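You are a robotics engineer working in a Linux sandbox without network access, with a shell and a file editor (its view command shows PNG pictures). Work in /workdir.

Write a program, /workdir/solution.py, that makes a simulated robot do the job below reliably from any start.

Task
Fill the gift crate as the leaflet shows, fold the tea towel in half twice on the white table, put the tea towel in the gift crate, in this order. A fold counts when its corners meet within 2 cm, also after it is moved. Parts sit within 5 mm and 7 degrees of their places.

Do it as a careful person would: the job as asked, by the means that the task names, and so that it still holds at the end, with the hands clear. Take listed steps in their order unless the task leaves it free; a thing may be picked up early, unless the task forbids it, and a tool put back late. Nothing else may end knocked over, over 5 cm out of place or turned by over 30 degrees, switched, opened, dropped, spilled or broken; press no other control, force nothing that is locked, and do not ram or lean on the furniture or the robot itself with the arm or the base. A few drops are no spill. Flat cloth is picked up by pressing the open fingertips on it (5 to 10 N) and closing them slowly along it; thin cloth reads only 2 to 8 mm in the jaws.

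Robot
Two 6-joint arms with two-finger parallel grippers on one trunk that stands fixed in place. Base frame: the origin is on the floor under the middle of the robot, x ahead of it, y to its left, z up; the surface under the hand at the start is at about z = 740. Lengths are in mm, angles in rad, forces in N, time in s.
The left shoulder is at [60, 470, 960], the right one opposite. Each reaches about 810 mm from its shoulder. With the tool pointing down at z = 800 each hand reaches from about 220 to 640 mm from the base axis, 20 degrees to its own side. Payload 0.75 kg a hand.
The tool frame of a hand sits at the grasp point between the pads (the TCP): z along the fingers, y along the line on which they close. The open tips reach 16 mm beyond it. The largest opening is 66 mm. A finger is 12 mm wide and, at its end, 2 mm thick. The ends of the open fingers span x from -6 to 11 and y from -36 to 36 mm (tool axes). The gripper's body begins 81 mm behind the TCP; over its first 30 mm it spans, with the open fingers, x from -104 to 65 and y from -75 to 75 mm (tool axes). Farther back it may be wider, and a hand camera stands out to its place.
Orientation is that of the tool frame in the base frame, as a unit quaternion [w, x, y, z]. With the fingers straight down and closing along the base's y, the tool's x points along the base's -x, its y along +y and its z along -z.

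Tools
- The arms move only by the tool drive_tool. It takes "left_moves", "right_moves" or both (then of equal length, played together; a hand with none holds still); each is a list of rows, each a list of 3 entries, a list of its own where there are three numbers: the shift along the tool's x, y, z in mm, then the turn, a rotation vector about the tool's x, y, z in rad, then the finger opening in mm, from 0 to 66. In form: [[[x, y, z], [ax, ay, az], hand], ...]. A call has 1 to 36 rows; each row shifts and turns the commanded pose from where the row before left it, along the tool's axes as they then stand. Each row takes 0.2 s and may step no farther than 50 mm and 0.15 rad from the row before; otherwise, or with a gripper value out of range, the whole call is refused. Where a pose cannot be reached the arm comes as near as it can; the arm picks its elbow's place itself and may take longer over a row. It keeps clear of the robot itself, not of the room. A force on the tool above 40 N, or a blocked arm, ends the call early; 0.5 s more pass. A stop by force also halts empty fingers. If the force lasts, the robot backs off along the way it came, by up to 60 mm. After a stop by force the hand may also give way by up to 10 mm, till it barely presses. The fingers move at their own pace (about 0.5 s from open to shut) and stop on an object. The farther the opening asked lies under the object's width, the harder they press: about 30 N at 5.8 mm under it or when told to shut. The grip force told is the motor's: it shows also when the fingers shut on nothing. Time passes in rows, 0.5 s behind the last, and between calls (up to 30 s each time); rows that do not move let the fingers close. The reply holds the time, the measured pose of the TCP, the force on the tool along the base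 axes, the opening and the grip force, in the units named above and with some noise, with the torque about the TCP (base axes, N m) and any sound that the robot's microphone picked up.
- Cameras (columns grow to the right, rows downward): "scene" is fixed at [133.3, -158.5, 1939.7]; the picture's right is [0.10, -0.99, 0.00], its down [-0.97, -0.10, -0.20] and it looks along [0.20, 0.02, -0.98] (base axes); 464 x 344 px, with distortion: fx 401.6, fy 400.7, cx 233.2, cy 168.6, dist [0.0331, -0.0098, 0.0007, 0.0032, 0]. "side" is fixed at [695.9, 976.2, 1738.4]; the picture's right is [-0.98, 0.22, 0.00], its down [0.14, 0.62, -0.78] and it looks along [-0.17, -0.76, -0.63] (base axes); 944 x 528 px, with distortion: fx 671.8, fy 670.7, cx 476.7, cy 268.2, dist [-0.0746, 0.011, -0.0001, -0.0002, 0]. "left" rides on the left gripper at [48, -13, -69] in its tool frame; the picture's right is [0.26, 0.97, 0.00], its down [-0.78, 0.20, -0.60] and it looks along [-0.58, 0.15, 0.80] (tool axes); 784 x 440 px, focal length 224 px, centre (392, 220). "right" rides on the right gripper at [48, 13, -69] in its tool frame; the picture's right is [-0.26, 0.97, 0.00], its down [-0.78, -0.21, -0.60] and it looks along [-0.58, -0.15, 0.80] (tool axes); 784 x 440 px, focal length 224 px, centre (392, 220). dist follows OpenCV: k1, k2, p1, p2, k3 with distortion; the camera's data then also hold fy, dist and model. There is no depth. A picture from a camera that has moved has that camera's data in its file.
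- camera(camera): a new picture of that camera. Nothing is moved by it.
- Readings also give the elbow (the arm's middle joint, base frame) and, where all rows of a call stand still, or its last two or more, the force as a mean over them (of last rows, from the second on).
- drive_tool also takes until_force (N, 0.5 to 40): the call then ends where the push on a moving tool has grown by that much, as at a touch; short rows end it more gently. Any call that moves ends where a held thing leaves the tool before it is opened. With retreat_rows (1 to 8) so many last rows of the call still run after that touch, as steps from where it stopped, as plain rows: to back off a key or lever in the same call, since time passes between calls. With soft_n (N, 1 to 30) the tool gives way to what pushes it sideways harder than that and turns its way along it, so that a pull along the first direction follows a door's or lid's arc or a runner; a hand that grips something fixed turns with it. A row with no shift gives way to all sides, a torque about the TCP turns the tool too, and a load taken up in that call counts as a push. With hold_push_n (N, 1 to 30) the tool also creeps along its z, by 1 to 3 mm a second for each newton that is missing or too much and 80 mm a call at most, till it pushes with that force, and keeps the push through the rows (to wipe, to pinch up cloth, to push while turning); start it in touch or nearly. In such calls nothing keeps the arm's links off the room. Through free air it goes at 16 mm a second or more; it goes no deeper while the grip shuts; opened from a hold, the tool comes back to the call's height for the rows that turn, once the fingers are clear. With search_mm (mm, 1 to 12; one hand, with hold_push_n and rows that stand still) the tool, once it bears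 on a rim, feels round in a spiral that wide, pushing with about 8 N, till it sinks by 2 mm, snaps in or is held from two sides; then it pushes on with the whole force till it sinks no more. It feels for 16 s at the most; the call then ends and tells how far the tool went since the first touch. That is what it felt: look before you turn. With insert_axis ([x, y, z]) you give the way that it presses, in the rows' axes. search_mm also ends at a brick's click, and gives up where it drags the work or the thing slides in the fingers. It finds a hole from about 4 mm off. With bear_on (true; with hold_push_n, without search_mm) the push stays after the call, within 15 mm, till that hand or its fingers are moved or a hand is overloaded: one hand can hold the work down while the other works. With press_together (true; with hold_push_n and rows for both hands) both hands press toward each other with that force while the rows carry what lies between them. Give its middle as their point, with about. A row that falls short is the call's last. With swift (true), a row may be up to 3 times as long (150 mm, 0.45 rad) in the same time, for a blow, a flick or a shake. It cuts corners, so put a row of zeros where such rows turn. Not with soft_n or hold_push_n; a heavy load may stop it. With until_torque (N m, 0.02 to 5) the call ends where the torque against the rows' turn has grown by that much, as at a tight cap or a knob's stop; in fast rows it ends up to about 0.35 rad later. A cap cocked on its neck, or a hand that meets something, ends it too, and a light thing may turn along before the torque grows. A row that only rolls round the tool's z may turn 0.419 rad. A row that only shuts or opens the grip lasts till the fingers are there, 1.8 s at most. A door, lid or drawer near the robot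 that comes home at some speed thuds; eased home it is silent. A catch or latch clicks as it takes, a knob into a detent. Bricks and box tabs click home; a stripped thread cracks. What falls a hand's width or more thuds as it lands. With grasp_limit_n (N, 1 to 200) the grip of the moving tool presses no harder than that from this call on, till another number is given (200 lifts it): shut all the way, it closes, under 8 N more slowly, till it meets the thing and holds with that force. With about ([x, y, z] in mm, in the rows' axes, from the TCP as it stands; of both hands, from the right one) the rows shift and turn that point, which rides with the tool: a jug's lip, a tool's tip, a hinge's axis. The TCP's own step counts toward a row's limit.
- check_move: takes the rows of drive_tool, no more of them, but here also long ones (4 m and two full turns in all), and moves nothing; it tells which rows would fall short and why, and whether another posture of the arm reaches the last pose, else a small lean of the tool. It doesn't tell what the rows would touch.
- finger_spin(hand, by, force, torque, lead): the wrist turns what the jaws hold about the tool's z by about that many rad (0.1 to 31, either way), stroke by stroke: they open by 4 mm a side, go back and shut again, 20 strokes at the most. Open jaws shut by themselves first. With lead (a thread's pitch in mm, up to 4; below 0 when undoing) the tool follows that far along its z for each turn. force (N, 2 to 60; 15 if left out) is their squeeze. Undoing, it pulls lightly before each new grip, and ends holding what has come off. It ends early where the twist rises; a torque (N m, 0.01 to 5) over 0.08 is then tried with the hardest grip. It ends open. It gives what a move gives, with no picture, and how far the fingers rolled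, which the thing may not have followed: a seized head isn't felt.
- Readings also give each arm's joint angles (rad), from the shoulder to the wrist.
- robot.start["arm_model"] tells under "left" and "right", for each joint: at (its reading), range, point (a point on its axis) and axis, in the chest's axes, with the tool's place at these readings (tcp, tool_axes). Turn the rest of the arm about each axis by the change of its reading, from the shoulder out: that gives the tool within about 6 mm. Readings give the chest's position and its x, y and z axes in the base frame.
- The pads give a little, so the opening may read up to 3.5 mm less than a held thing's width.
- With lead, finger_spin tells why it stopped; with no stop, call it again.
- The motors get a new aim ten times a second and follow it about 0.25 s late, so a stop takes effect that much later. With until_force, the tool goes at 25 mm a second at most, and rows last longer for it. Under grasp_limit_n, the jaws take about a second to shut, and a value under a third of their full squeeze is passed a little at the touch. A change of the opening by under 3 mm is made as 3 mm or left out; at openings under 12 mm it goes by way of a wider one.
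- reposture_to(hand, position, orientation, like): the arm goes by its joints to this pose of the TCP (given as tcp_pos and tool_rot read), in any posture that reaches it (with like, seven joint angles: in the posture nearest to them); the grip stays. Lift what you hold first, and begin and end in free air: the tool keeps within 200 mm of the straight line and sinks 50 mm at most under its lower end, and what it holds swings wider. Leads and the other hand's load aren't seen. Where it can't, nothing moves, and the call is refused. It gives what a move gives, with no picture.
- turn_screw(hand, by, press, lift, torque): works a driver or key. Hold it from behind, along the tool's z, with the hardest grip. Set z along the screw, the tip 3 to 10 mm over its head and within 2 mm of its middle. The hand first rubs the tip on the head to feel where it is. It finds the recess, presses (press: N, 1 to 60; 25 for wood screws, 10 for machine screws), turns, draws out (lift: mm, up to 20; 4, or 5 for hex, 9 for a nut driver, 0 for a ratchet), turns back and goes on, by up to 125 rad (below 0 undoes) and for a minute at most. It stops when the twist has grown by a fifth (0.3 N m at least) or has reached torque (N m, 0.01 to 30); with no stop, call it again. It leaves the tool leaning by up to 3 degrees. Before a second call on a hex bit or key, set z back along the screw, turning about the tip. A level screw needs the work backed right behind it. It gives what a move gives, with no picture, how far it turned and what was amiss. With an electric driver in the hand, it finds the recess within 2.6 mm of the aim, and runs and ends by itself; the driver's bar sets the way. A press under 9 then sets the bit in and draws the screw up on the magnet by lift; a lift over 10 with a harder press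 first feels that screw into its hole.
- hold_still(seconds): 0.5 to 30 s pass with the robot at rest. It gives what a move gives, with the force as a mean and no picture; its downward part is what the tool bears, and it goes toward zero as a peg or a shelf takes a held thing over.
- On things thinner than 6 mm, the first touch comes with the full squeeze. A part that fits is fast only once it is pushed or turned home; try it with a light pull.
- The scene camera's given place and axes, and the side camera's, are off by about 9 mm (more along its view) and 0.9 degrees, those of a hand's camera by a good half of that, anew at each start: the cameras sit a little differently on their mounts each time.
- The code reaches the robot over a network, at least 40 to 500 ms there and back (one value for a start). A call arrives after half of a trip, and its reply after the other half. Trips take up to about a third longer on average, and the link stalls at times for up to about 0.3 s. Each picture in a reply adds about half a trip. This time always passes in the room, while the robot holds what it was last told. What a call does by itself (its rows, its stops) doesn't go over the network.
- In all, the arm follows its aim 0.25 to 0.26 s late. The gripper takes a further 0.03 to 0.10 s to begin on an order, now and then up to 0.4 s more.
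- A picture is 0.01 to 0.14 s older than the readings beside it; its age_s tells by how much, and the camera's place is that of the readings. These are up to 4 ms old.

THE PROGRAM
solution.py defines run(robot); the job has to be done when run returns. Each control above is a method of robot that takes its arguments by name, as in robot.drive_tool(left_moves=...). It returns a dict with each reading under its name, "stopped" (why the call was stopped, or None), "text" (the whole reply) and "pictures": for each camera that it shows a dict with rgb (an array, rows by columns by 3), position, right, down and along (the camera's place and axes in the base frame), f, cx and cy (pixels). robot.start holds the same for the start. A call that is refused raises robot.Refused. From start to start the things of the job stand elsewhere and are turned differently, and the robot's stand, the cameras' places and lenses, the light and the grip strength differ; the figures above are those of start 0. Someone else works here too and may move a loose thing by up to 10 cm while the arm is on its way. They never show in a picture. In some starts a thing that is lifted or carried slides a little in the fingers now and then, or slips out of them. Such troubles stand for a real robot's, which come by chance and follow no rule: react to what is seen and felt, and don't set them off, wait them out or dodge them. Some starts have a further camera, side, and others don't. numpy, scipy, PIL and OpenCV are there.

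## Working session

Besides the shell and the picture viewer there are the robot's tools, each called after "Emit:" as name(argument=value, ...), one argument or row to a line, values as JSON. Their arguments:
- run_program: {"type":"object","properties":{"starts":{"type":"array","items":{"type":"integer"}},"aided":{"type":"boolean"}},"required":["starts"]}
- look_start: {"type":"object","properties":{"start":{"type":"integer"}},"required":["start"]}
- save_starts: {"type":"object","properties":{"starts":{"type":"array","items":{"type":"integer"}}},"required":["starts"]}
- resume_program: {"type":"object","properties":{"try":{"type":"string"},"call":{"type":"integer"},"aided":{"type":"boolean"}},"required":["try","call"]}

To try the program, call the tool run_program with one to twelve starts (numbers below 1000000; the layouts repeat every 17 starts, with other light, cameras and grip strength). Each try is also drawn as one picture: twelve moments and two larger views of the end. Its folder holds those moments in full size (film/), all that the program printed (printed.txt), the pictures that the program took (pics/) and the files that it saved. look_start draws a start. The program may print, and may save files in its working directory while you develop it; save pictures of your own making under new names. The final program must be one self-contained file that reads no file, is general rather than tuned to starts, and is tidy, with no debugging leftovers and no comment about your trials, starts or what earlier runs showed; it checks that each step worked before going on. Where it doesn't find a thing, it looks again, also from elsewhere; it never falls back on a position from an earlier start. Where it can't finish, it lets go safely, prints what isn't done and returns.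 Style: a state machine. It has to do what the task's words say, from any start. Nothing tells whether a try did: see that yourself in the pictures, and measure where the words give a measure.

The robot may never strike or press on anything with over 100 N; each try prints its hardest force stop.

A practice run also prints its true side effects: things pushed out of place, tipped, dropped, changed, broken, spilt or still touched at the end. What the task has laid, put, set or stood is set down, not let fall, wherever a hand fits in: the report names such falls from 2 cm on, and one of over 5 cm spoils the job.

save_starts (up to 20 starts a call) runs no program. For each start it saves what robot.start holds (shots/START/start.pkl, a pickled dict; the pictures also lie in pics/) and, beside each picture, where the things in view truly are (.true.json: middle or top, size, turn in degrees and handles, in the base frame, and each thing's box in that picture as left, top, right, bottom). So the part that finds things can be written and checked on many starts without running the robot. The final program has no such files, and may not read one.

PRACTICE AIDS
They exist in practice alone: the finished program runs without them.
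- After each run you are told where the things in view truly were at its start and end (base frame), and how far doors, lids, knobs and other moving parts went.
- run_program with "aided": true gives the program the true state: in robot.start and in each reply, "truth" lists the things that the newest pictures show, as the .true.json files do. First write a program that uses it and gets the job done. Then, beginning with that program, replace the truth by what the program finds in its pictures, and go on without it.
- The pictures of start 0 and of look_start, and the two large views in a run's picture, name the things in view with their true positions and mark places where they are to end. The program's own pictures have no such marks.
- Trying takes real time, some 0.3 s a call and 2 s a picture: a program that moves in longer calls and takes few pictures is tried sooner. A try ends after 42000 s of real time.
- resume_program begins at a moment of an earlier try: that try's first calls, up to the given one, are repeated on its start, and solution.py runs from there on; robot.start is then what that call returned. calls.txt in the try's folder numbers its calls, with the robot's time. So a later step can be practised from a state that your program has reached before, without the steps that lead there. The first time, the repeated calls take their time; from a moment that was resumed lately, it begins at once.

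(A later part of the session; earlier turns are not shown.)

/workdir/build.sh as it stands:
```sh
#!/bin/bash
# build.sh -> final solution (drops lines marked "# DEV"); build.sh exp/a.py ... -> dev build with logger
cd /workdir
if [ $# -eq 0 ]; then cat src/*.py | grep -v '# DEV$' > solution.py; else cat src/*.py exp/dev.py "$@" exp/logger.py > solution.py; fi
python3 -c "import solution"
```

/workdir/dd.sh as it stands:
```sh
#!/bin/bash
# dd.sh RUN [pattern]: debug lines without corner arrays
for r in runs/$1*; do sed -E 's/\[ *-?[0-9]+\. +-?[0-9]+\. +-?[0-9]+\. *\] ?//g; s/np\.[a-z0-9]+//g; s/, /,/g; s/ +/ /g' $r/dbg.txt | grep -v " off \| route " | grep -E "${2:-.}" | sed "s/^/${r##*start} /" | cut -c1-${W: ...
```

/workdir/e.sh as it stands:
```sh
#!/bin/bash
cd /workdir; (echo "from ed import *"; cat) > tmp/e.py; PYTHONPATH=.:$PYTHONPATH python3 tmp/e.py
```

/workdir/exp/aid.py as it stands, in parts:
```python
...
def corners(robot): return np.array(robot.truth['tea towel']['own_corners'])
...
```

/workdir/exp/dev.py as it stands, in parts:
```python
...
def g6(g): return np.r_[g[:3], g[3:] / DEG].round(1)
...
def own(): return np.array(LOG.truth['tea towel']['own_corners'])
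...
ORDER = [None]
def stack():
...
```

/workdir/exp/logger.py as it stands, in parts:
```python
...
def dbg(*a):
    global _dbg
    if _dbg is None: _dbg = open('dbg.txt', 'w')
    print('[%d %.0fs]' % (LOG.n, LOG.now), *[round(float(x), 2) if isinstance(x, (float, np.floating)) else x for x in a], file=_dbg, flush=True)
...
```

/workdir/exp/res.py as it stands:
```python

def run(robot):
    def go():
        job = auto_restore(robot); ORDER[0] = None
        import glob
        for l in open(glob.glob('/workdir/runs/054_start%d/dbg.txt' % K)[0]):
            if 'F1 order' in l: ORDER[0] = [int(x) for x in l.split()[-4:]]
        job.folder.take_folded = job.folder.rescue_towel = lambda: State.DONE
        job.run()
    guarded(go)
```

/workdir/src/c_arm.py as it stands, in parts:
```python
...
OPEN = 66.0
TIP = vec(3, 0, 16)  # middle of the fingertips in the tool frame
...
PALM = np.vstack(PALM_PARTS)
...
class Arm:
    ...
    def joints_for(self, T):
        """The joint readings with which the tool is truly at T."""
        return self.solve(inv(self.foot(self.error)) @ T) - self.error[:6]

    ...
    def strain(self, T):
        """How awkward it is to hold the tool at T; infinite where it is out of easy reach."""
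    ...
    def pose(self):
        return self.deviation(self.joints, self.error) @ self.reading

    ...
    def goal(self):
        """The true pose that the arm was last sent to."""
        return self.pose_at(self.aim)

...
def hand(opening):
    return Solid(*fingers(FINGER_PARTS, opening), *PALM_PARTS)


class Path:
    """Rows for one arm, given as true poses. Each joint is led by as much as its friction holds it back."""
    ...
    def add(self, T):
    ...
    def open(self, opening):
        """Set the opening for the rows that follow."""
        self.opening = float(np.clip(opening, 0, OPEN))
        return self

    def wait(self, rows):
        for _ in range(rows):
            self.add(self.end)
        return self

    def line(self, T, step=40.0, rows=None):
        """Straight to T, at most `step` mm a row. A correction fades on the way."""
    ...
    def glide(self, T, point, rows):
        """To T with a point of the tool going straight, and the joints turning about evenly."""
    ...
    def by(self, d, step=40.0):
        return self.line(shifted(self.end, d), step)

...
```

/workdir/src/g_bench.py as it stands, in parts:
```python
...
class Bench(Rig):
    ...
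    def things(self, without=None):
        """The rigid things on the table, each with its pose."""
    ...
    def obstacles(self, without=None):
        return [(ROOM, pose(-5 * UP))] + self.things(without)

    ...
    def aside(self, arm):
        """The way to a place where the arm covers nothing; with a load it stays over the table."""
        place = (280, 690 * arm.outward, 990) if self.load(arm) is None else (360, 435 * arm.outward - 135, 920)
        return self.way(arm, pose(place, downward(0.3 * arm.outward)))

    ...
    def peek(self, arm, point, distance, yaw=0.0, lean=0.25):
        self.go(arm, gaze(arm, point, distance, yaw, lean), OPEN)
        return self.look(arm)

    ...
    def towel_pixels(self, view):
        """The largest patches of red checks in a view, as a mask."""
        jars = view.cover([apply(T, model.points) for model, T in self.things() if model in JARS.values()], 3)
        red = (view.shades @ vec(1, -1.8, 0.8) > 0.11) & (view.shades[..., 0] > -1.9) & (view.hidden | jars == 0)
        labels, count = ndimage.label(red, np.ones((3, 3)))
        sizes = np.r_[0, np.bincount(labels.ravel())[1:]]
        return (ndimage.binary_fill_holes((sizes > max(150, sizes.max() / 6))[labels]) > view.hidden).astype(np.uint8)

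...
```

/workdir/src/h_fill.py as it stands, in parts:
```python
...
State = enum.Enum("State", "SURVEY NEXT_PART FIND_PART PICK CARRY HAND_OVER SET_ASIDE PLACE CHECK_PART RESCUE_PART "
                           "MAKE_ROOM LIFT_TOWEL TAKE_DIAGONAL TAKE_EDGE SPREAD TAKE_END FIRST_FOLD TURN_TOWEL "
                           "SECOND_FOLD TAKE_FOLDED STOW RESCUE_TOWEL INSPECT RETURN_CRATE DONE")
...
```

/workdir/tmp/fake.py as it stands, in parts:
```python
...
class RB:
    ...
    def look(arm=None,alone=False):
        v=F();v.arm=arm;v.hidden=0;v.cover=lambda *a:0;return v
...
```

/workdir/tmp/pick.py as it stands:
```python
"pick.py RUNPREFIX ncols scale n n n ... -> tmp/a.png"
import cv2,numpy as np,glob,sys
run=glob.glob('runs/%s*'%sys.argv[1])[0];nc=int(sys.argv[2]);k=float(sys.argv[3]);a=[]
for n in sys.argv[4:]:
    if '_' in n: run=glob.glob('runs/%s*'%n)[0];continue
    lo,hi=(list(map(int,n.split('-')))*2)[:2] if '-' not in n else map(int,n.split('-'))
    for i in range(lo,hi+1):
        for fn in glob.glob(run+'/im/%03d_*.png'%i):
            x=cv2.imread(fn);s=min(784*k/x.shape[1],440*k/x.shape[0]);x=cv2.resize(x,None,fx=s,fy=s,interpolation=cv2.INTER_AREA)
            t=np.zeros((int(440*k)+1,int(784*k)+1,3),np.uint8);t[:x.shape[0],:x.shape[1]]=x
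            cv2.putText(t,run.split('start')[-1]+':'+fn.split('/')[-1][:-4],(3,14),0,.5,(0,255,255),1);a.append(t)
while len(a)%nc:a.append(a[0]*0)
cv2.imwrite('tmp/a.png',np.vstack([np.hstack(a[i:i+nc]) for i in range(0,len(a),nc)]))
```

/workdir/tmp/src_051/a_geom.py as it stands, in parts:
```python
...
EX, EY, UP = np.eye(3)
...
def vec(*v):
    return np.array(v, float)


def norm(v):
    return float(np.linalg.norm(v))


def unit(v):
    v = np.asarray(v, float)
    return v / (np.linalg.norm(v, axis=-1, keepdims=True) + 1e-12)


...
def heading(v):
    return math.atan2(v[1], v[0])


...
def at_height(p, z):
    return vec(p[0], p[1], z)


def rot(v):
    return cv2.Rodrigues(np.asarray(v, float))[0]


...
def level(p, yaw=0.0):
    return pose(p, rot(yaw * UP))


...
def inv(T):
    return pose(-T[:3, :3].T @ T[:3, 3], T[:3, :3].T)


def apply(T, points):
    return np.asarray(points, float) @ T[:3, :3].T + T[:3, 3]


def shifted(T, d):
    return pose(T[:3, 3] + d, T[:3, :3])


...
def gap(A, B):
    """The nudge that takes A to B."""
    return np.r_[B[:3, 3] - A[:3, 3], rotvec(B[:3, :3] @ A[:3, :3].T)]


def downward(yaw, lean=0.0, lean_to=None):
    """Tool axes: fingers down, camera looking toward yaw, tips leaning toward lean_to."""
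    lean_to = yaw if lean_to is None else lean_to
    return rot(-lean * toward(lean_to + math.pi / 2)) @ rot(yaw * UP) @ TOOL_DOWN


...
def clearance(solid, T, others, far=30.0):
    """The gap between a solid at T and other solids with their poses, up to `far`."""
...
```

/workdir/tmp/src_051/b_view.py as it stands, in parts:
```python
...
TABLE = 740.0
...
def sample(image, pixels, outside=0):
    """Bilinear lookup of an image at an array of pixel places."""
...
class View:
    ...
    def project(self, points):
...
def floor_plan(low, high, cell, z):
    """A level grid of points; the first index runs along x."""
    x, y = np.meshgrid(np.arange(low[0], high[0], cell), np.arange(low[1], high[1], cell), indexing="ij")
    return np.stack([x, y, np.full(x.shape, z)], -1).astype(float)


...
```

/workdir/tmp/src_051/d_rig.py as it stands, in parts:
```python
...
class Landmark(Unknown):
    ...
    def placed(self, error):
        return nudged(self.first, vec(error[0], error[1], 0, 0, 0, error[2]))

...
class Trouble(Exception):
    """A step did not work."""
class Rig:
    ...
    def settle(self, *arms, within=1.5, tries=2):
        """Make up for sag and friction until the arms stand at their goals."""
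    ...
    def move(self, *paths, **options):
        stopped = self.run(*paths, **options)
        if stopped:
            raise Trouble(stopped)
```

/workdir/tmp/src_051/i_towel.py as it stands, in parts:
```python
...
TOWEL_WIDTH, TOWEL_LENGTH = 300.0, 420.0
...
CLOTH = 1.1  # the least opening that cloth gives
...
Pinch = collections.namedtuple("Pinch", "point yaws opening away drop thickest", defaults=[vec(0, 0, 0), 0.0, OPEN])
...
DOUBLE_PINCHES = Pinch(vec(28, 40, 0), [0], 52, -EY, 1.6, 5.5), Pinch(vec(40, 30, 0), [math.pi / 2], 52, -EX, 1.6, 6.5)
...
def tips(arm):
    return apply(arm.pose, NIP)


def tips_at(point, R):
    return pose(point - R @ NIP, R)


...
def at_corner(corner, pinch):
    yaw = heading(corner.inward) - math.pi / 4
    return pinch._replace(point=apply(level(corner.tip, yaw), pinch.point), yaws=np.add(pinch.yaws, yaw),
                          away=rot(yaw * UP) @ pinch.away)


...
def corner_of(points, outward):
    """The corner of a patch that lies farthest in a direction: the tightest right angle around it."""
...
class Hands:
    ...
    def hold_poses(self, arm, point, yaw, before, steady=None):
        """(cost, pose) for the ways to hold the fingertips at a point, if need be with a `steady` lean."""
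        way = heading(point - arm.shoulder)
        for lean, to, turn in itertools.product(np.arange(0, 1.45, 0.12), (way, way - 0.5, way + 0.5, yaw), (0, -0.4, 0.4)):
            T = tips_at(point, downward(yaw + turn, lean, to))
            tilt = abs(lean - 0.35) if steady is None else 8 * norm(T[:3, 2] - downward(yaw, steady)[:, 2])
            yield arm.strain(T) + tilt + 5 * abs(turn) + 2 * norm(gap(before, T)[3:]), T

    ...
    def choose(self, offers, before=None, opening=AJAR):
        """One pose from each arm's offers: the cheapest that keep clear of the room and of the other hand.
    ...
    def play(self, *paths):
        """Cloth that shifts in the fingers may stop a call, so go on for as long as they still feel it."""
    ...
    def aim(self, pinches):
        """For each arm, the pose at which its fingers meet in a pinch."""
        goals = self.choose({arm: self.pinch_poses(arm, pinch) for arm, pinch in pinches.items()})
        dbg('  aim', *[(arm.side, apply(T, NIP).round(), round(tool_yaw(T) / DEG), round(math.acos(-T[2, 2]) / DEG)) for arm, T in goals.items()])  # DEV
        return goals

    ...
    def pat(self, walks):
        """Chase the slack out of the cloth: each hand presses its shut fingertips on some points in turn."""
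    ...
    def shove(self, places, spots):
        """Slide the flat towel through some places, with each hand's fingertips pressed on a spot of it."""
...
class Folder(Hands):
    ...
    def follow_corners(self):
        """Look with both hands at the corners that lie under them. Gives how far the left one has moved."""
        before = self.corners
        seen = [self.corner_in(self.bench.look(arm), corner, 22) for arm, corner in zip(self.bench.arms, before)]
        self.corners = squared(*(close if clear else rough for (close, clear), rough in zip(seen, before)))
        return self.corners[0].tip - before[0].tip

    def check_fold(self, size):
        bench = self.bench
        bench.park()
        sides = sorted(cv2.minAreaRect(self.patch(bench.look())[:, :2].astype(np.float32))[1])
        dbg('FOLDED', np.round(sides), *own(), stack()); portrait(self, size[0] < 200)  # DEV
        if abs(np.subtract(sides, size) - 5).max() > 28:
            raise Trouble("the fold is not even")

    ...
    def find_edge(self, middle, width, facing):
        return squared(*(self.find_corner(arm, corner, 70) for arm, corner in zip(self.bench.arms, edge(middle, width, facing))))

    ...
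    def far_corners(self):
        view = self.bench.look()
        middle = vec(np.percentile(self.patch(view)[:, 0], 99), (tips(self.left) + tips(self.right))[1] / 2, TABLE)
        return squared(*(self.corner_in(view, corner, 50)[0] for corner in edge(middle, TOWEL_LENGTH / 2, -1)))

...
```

```bash
cd /workdir; ./e.sh <<'E'
sub('i_towel', '    def pinch(self, pinches, force=9.0):', '    def pinch(self, pinches, force=9.0, lift=30 * UP):')
sub('i_towel', 'self.play(*(Path(arm).by(30 * UP, 10) for arm in goals))', 'self.play(*(Path(arm).by(lift, 10) for arm in goals))')
sub('i_towel', 'level(middle, -1.5)]', 'level(middle, -1.63)]')
E
cat > exp/x3.py <<'E'

import os
K = int((os.getcwd().split('start') + ['0'])[1] or 0)
SIDEWAYS = np.array([[-1.0, 0, 0], [0, 0, -1], [0, -1, 0]])
CLAMP = vec(26, -24, 0)
HELPER = Pinch(vec(40, -42, 0), [math.pi / 2], 52, -EX, 1.6, 6.5)


def wedge(self, frame, point, opening=0.0, roll=0.0):
    """The pose of a hand that points into a frame's left side as flat as it can, with its lower fingertip at a point."""
    for pitch in np.arange(0.3, 1, 0.015):
        R = frame[:3, :3] @ rot(pitch * EX) @ SIDEWAYS @ rot(-roll * UP)
        T = pose(apply(frame, point) - R @ (TIP - np.sign(R[2, 1]) * opening / 2 * EY), R)
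        if apply(T, PALM)[:, 2].min() > TABLE + 9 and clearance(hand(opening), T, self.bench.things(), 16) > 15:
            break
    return T


def note(self, frame, *words, cams=None):
    b = self.bench
    [b.look(a) for a in cams or b.arms]
    C = apply(inv(frame), own() + (3, -2, 0))
    dbg(*words, [a.width for a in b.arms], *[g6(gap(a.goal, a.pose))[:3] for a in b.arms], *[tuple(int(x) for x in c.round()) for c in (C[list(ORDER[0])] if ORDER[0] and len(C) == 4 else C)], stack())


def corner_frame(self, facing):
    left, right = self.corners
    return level(left.tip, heading(facing * (left.inward + right.inward)))


def clamp_corners(self):
    bench, left, right = self.bench, self.left, self.right
    frame = corner_frame(self, 1)
    along, out = frame[:3, 0], frame[:3, 1]
    helper = HELPER._replace(point=apply(frame, HELPER.point), yaws=np.add(HELPER.yaws, heading(along)), away=-along)
    bench.move(bench.aside(left))
    self.pinch({right: helper}, lift=15 * along + 30 * UP)
    if right not in self.yaws:
        raise Trouble("the fingers do not catch it")
    note(self, frame, 'PINCHED', cams=[None])
    R = downward(self.yaws[right], 0.5)
    self.play(Path(right).line(tips_at(helper.point + 30 * along + 55 * UP, R), 12))
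    beside, inside = (wedge(self, frame, (44, y, 6), OPEN, -0.5) for y in (20, CLAMP[1]))
    bench.go(left, shifted(beside, 30 * UP + 40 * out), OPEN)
    low = tips_at(helper.point + 5 * along + 24 * UP, R)
    dbg('  strain', left.strain(beside), left.strain(inside), clearance(hand(66), inside, [(hand(4), right.pose)], 60), clearance(hand(66), inside, [(hand(18), low)], 60), clearance(hand(66), beside, self.bench.things(), 60), inside[:3, 2])
    self.play(Path(left).line(shifted(beside, 4 * UP), 16).by(-10 * out, 5))
    bench.settle(left, tries=1)
    note(self, frame, 'LIFTED', cams=[left])
    self.play(Path(left).line(shifted(inside, 1 * UP), 10))
    self.play(Path(right).line(shifted(low, 5 * along + 16 * UP), 8).line(low, 8))
    note(self, frame, 'LOWERED', cams=[left])
    self.yaws = {}
    self.play(Path(right).open(18).wait(2).by(-20 * right.goal[:3, 2] - 6 * out, 7).by(-70 * right.goal[:3, 2], 25))
    note(self, frame, 'DROPPED', cams=[left])
    path = Path(left).line(wedge(self, frame, CLAMP + (0, 0, 10), OPEN), 7)
    for opening in (52, 40, 30, 21, 13, 0):
        path.open(opening).add(wedge(self, frame, CLAMP + (0, 0, 12), opening))
    self.play(path.wait(1))
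    note(self, frame, 'CLAMPED', cams=[left])
    if left.width < CLOTH:
        raise Trouble("the fingers do not catch it")
    self.yaws[left] = 0
    view = bench.peek(right, frame[:3, 3] + 20 * UP, 200, lean=0.5)
    jaws = left.pose @ pose(TIP, SIDEWAYS.T)
    grid = floor_plan((-70, -30), (10, 70), 1.0, 0)
    points = grid[sample(255 * bench.towel_pixels(view), view.project(apply(jaws, grid))) > 127]
    self.clamp = -at_height(corner_of(points, unit((-1, 1, 0))).tip, 0)
    dbg('  clamp', self.clamp, len(points), 'true', *(-apply(inv(jaws), own()[list(ORDER[0][2:])] + (3, -2, 0))).round(1))
    for extra in (0, 3, 6):
        pinch = DOUBLE_PINCHES[1]
        self.pinches[right] = pinch._replace(point=pinch.point + extra * (vec(1, 1, 0) - pinch.away), opening=pinch.opening + extra)
        self.pinch({right: at_corner(self.corners[1], self.pinches[right])})
        if right in self.yaws:
            note(self, frame, 'SPINE', cams=[None])
            self.span = (apply(left.pose, TIP) - tips(right)) @ out
            return
    raise Trouble("the fingers do not catch it")


def turn_towel(self):
    pivot, middle = self.site + 130 * EX, vec(max(self.site[0] - 5, 278) + TOWEL_WIDTH / 2, *self.site[1:])
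    places = [self.placed(TOWEL_LENGTH / 2), level(pivot, -0.4), level(pivot, -1.1)]
    for _ in range(3):
        self.shove([*places, level(middle, -1.63)], [vec(-70, 90, 4), vec(70, -90, 4)])
        self.corners = self.find_edge(middle - TOWEL_WIDTH / 2 * EX, TOWEL_LENGTH / 2, 1)
        places = [self.placed(TOWEL_WIDTH) @ level((0, 0, 0), -math.pi / 2)]
        if min(corner.tip[0] for corner in self.corners) > 255 and abs(heading(places[0][:3, 1])) < 0.25:
            break
    return State.SECOND_FOLD


def turn_over(self, facing, bite, *stops, step=12):
    """Each stop: how far short of the corners, how high, and how far the left hand has rolled."""
    left, right = self.bench.arms
    paths, frame = [Path(left), Path(right)], corner_frame(self, facing)
    for short, height, roll in stops:
        T = wedge(self, frame, ((self.clamp[0] + short) * facing, self.clamp[1], height), 0, roll)
        point = apply(frame, ((bite + short) * facing, self.clamp[1] - self.span, height))
        dbg('  stop', short, left.strain(T), left.joints_for(T).round(2), T[:3, 3].round(), round(clearance(hand(4), T, self.obstacles(), 30)))
        offers = {left: [(left.strain(T), T)], right: self.hold_poses(right, point, self.yaws[right], paths[1].end, 0.3)}
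        glide(paths, self.choose(offers, [path.end for path in paths], 4), step)
    self.play(*paths)
    return frame


def second_fold(self):
    bench, left, right = self.bench, self.left, self.right
    clamp_corners(self)
    frame = turn_over(self, 1, 40, (-15, 45, 0.25), (max(-42, 248 - self.corners[0].tip[0]), 112, 0.9))
    note(self, frame, 'RAISED', cams=[left])
    self.corners = self.far_corners()
    dbg('F2 dist', [round(norm((c.tip - tips(a))[:2])) for a, c in zip(self.bench.arms, self.corners)])
    bite = np.clip(252 - norm((self.corners[1].tip - tips(right))[:2]), 22, 55)
    frame = turn_over(self, -1, bite, (115, 108, 1.7), (52, 62, 2.5), (16, 28, 3.0))
    self.follow_corners()
    note(self, frame, 'HOVER', cams=[None])
    for _ in range(2):
        frame = turn_over(self, -1, bite, (0, 12, math.pi), step=7)
        bench.settle(left, right, tries=1)
        slid = self.follow_corners()
        note(self, frame, 'SET', slid, cams=[None])
        if norm(slid) < 4:
            break
    ahead, self.yaws = frame[:3, 0], {}
    self.play(Path(right).by(-4 * UP).open(30).by(10 * ahead, 7).by(18 * ahead + 14 * UP, 9).by(55 * UP, 20))
    note(self, frame, 'RIGHT OFF', cams=[left])
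    corner = self.corners[1]
    self.pat({right: [corner.tip + along * ahead + 25 * corner.inward for along in range(-60, -10, 12)]})
    out = frame[:3, 1]
    self.play(Path(left).open(14).line(shifted(left.goal, 2 * UP), rows=2).by(36 * out, 6).by(40 * out + 50 * UP, 20))
    note(self, frame, 'LEFT OFF', cams=[left])
    corner = self.corners[0]
    bench.move(bench.aside(right))
    bench.go(left, self.aim({left: Pinch(corner.tip + 50 * corner.inward + 60 * UP, range(6), 0)})[left], 0)
    self.pat({left: [corner.tip + along * corner.inward for along in (70, 50, 35, 20)]})
    self.check_fold((TOWEL_WIDTH / 2, TOWEL_LENGTH / 2))
    return State.TAKE_FOLDED
Folder.turn_towel, Folder.second_fold = turn_towel, second_fold
E
./build.sh exp/x3.py exp/res.py && echo ok; grep -n "def floor_plan" -A8 src/*.py
```

```text
ok
src/b_view.py:112:def floor_plan(low, high, cell, z):
src/b_view.py-113-    """A level grid of points; the first index runs along x."""
src/b_view.py-114-    x, y = np.meshgrid(np.arange(low[0], high[0], cell), np.arange(low[1], high[1], cell), indexing="ij")
src/b_view.py-115-    return np.stack([x, y, np.full(x.shape, z)], -1).astype(float)
src/b_view.py-116-
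src/b_view.py-117-
src/b_view.py-118-def behind_boxes(eye, points, boxes):
src/b_view.py-119-    """Which points are covered, seen from the eye, by axis-parallel boxes (low, high corner)."""
src/b_view.py-120-    boxes = np.asarray(boxes, float)
```

Emit:
resume_program(
  try="054_start178",
  call=403,
  aided=true,
)

```text
start 178: the program ran to its end; ended at 624 s after 72 calls; force stops 0; side effects: none; picture: runs/059_start178/film.png
truly, at the start (base frame, mm): gift crate middle [439.0, -323.0, 760.0], turned -102.0 degrees; crate divider middle [429.0, 268.0, 767.0], turned -168.0 degrees; rhubarb sauce jar middle [585.0, -69.0, 768.0], turned -98.0 degrees; chia jam jar middle [735.0, -275.0, 768.0], turned -9.0 degrees; maple syrup jar middle [658.0, -400.0, 768.0], turned -178.0 degrees; chutney jar middle [446.0, -74.0, 768.0], turned 105.0 degrees; jam spoon middle [613.0, 380.0, 804.0], turned -100.0 degrees; syrup dipper middle [603.0, 325.0, 800.0], turned -100.0 degrees; tea towel middle [423.0, 112.0, 761.0], its own corners [[527.0, 140.0, 741.0], [464.0, 181.0, 741.0], [304.0, 34.0, 741.0], [395.0, 124.0, 776.0]], 19% lying open; white table top [530.0, 0.0, 740.0], turned 90.0 degrees; gift crate top [410.0, -317.0, 746.0], turned 78.0 degrees; slotted block middle [429.0, 268.0, 749.0], turned -78.0 degrees; gift crate leaflet middle [734.0, 36.0, 873.0], turned -90.0 degrees
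truly, at the end (base frame, mm): gift crate middle [434.0, -388.0, 760.0], turned -100.0 degrees; crate divider middle [500.0, -401.0, 767.0], turned 80.0 degrees; rhubarb sauce jar middle [543.0, -337.0, 774.0], turned -126.0 degrees; chia jam jar middle [534.0, -395.0, 774.0], turned 101.0 degrees; maple syrup jar middle [525.0, -447.0, 774.0], turned -143.0 degrees; chutney jar middle [516.0, -502.0, 774.0], turned 6.0 degrees; jam spoon middle [537.0, -296.0, 798.0], turned -99.0 degrees; syrup dipper middle [565.0, -304.0, 795.0], turned 19.0 degrees; tea towel middle [419.0, 10.0, 746.0], its own corners [[479.0, 109.0, 743.0], [487.0, 102.0, 741.0], [482.0, 99.0, 743.0], [493.0, 94.0, 748.0]], 24% lying open; white table top [530.0, 0.0, 740.0], turned 90.0 degrees; gift crate top [404.0, -383.0, 746.0], turned 80.0 degrees
began 03:13:11
The crate is filled, and the folded towel lies in it.
ended 03:21:35 real 504 cpu 4 sim 624.3
```

```bash
cd /workdir; W=260 ./dd.sh 059 | grep -v " stop \| over \|portrait" | tail -36; ls runs/059_start178/im | tr '\n' ' '
```

```text
178 [1 507s] shove 0.7 0.1 60
178 [6 524s] SHOVED left (-5,-3,1) right (2,-3,3)
178 [8 526s] corner left True [276. 103.] -45 2 true 
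178 [10 528s] corner right True [278. -90.] 46 4 true 
178 [10 528s] == SECOND_FOLD
178 [11 531s] aim ('right',array([316., 62.,744.]),91,21)
178 [15 538s] pressed (5.5,26.7,array([-7., 2., 0.]),10) 
178 [18 542s] lifted [5.0] 
178 [19 542s] PINCHED [65.9,5.0] [ 0. 0.4 -0.9] [ 1. -3. -2.3] (291,0,2) (282,3,3) (39,-12,54) (31,-12,32) left (-9,2,1) right (8,0,22)
178 [21 546s] strain 1.21 1.26 29.62 -1.76 24.22 [ 0.01 -0.89 -0.46]
178 [24 548s] LIFTED [65.9,5.0] [-0.1 1.1 -1.8] [ 1.4 -1.1 0.4] (291,0,2) (282,3,3) (54,-17,81) (52,-7,58) left (-9,2,1) right (2,-10,23)
178 [27 552s] LOWERED [65.9,5.0] [ 1.5 -0.2 -1.1] [ 1.6 -0.3 1.7] (291,0,2) (282,3,3) (27,-18,53) (25,-7,27) left (-9,2,1) right (2,-11,26)
178 [29 554s] DROPPED [65.9,18.1] [ 0. -1.5 -1.5] [ 1.2 -0. -1.3] (291,0,2) (282,3,3) (3,-10,1) (25,7,1) left (-9,2,1) right (-22,-17,0)
178 [31 559s] CLAMPED [2.3,18.1] [ 2. -0.3 -1.7] [ 0.1 -1.2 -0.4] (291,0,2) (282,3,3) (-9,-6,20) (0,1,20) left (-9,2,1) right (-9,-7,0)
178 [33 560s] clamp [ 27.36 -30.25 -0. ] 1546 true [ 35.8 -20.5 3.6] [ 27.7 -26. 7.8]
178 [33 560s] aim ('right',array([318.,-59.,743.]),91,7)
178 [37 568s] pressed (4.6,5.5,array([-6., 5.,-0.]),10) 
178 [40 571s] lifted [2.9] 
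178 [41 571s] SPINE [2.3,2.9] [ 3.3 -2.8 1.6] [ 1.6 -0.2 -1.6] (290,-7,2) (281,-4,2) (-7,-7,22) (1,-2,24) left (-9,2,0) right (-8,-5,-2)
178 [43 575s] RAISED [2.1,2.9] [-0.5 0.6 -1.7] [ 0.1 1.2 -2.4] (218,-9,2) (210,-7,3) (-23,-18,144) (-20,-10,138) left (-8,2,1) right (-3,-8,6)
178 [44 575s] corner None True [493. 95.] -133 4 true 
178 [44 575s] corner None True [487. -86.] 134 7 true 
178 [44 575s] F2 dist [222,198]
178 [46 583s] corner left True [491. 99.] -136 2 true 
178 [47 583s] corner right True [488. -98.] 129 4 true 
178 [48 583s] HOVER [2.3,2.9] [-0.3 -1.2 1.7] [0.1 0.7 1.6] (-1,2,2) (-9,2,3) (-8,-17,46) (-15,-13,53) L2 (-8,0,1) L3 (-8,-19,44) L4 (-15,-15,51) max 55
178 [51 585s] corner left True [491. 100.] -134 2 true 
178 [52 585s] corner right True [490. -97.] 130 4 true 
178 [53 585s] SET [-0.36 1.06 0. ] [2.3,2.9] [-2.5 0.7 0.2] [1.3 1.2 2.1] (1,-1,2) (-5,-3,4) (6,-15,26) (0,-10,32) L2 (-6,-2,2) L3 (5,-14,24) L4 (-1,-9,30) max 31
178 [55 588s] RIGHT OFF [2.3,30.0] [-2.8 1. -0.2] [ 1.5 -2.3 -3.8] (1,-1,2) (-5,-3,4) (5,-15,25) (0,-9,31) L2 (-6,-2,2) L3 (4,-14,23) L4 (-1,-8,29) max 30
178 [57 596s] patted 0.0 L2 (-5,-2,2) L3 (6,-13,21) L4 (0,-9,29) max 30
178 [59 599s] LEFT OFF [14.3,0.0] [-4.3 1.9 -1.1] [ 0.5 -2. -1.7] (-1,2,1) (-7,-1,3) (6,-5,8) (0,-1,11) L2 (-6,-3,2) L3 (7,-7,7) L4 (1,-3,10) max 14
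178 [60 602s] aim ('left',array([455., 65.,803.]),-74,21)
178 [63 613s] patted 0.0 L2 (-5,-3,2) L3 (6,-8,7) L4 (-8,7,2) max 21
178 [65 616s] FOLDED [147. 203.] L2 (-5,-3,2) L3 (6,-8,7) L4 (-8,7,2) max 21
178 [72 624s] == TAKE_FOLDED
001_scene.png 008_left.png 010_right.png 018_right.png 019_scene.png 024_left.png 027_left.png 029_left.png 031_left.png 033_right.png 040_right.png 041_scene.png 043_left.png 044_scene.png 046_left.png 047_right.png 048_scene.png 051_left.png 052_right.png 053_scene.png 055_left.png 057_right.png 059_left.png 063_left.png 065_scene.png 067_left.png 069_left.png 071_left.png 
```

```bash
cd /workdir; python tmp/pick.py 059 3 0.8 24 27 29 31 33 43 51 55 59 63 69 71
```

```text
(no output)
```

View /workdir/tmp/a.png

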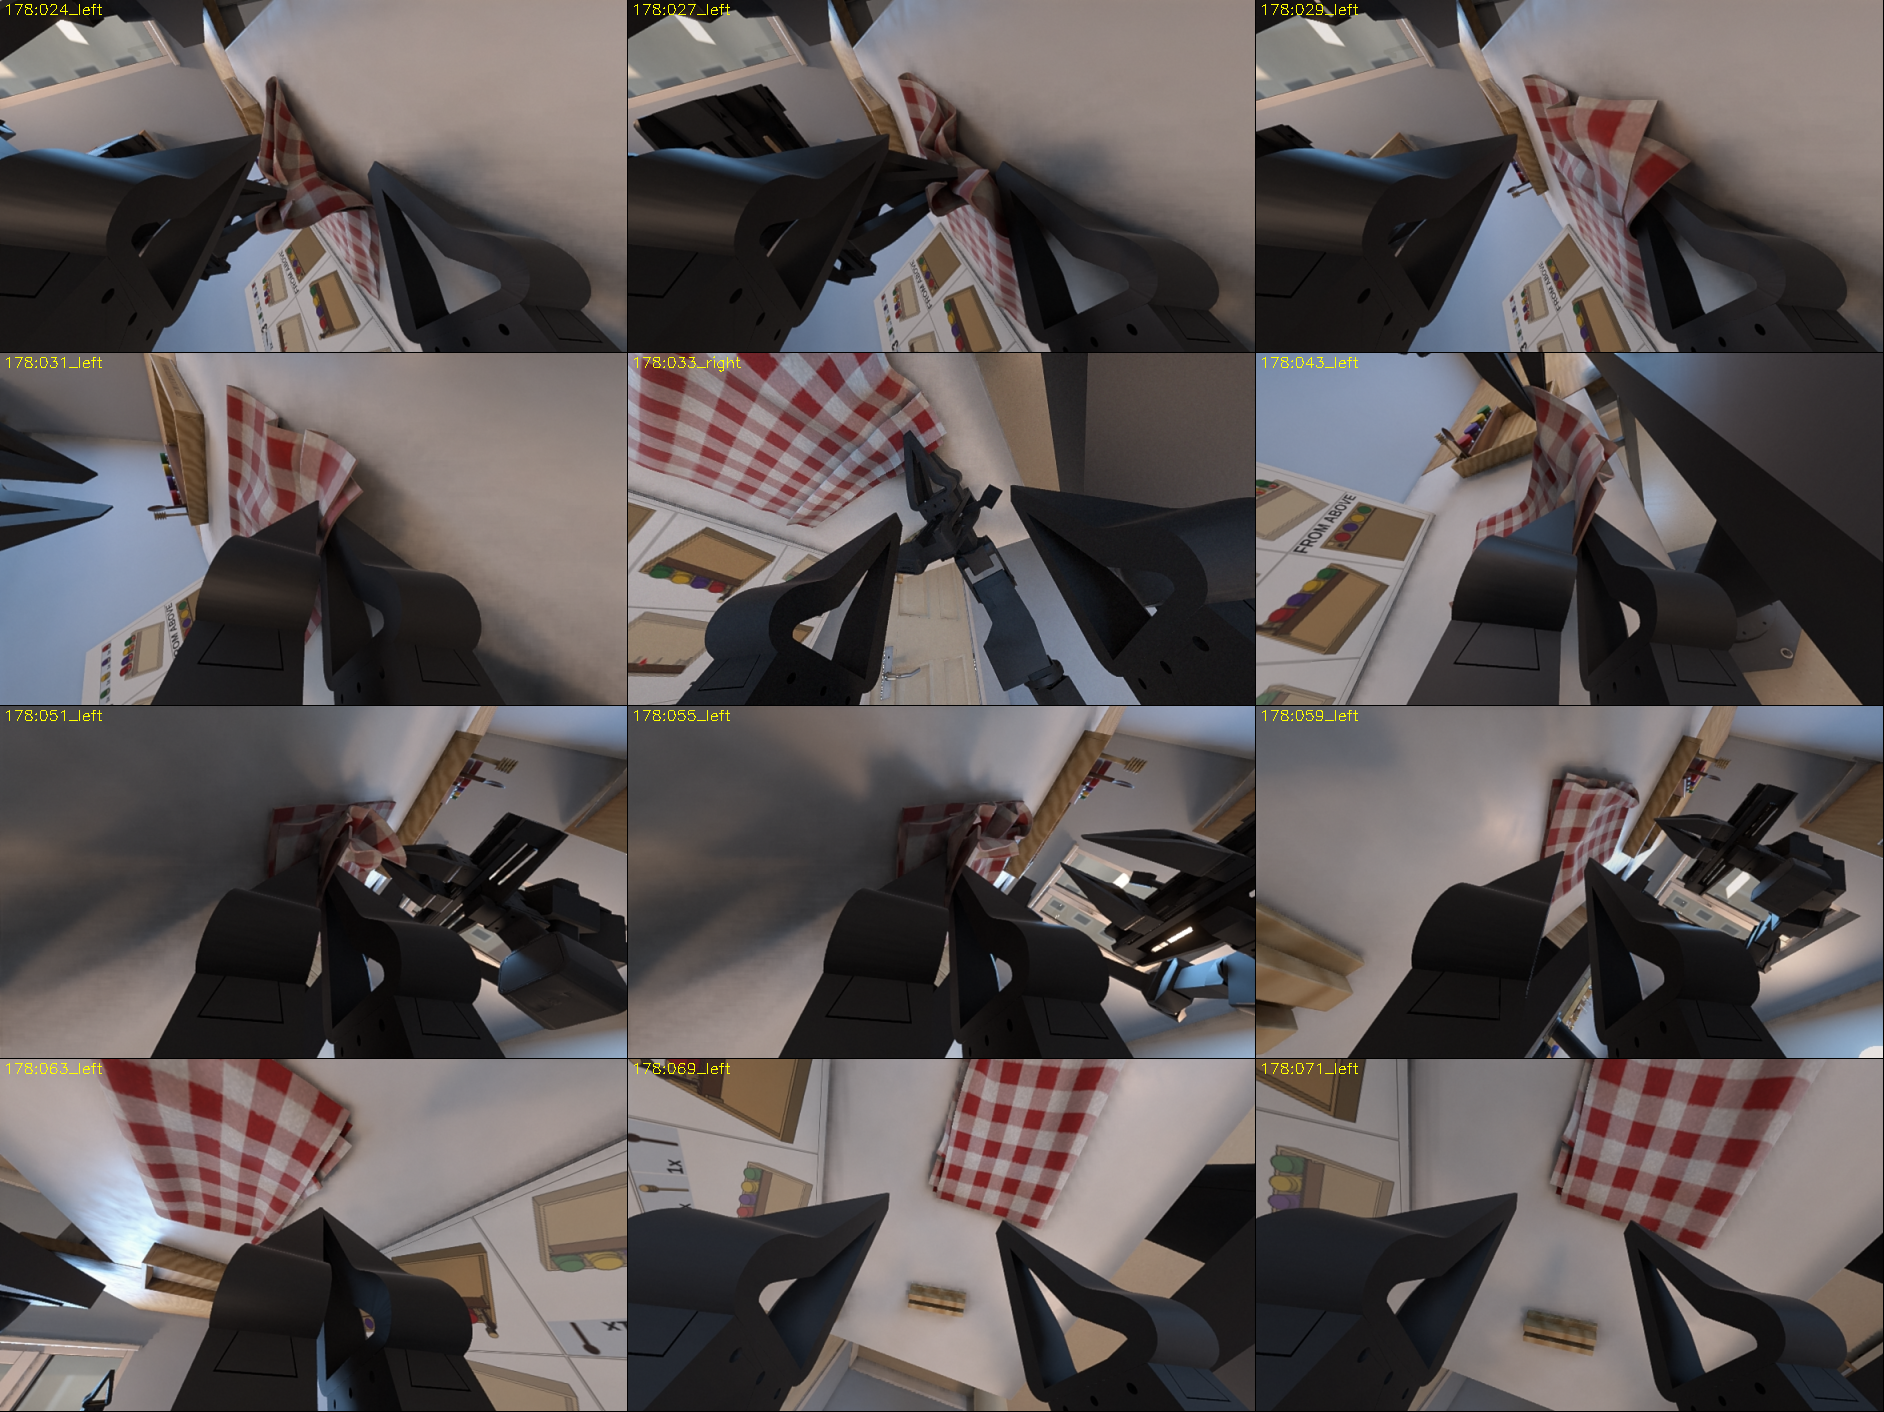

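```bash
cd /workdir
mkdir -p tmp/src_059; cp src/*.py tmp/src_059/; grep -n "class State" -A14 src/h_fill.py; grep -E "SHOVED|lifted|pressed" runs/059_start178/dbg.txt | head -4 | cut -c1-260; grep -n "^STAND\|^ROOM" -A4 src/*.py; cat e.sh | head; cat ed.py
```

```text
[6 524s] SHOVED [272. 105. 741.] [571. 107. 742.] [566. 104. 743.] [274. 102. 744.] left (-5, -3, 1) right (2, -3, 3)
[15 538s]   pressed (5.5, 26.7, array([-7.,  2.,  0.]), 10) [281.  98. 746.] [564. 109. 742.] [555. 111. 743.] [285.  92. 768.]
[18 542s]   lifted [5.0] [304.  93. 772.] [564. 109. 742.] [555. 111. 743.] [312.  93. 794.]
[37 568s]   pressed (4.6, 5.5, array([-6.,  5., -0.]), 10) [273. 103. 764.] [563. 102. 742.] [554. 104. 742.] [265.  97. 763.]
src/f_plan.py:77:ROOM = Solid(box((100, -1100, 600), (900, 600, TABLE)), box((-200, -800, 600), (160, 800, 852)),
src/f_plan.py-78-             box((815, -1100, 600), (950, 1100, 1500)), box((470, -1100, 1380), (950, 1100, 1500)))
src/f_plan.py:79:STAND = Solid(box((-200, -800, 600), (165, 800, 865)))
src/f_plan.py-80-MEETINGS = [vec(400, 0, 880), vec(360, -50, 880), vec(360, 50, 880)]
src/f_plan.py-81-
src/f_plan.py-82-
src/f_plan.py-83-def backed(T, distance):
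#!/bin/bash
cd /workdir; (echo "from ed import *"; cat) > tmp/e.py; PYTHONPATH=.:$PYTHONPATH python3 tmp/e.py
def sub(f,a,b):
    f='/workdir/src/'+f+'.py' if '.' not in f else f
    s=open(f).read(); assert a in s,(f,a); open(f,'w').write(s.replace(a,b))
def cut(f,a,b,new):
    "replace from a up to (not including) b; b=None: to the end"
    f='/workdir/src/'+f+'.py' if '.' not in f else f
    s=open(f).read(); i=s.index(a); j=s.index(b,i+1) if b else len(s); open(f,'w').write(s[:i]+new+s[j:])
```

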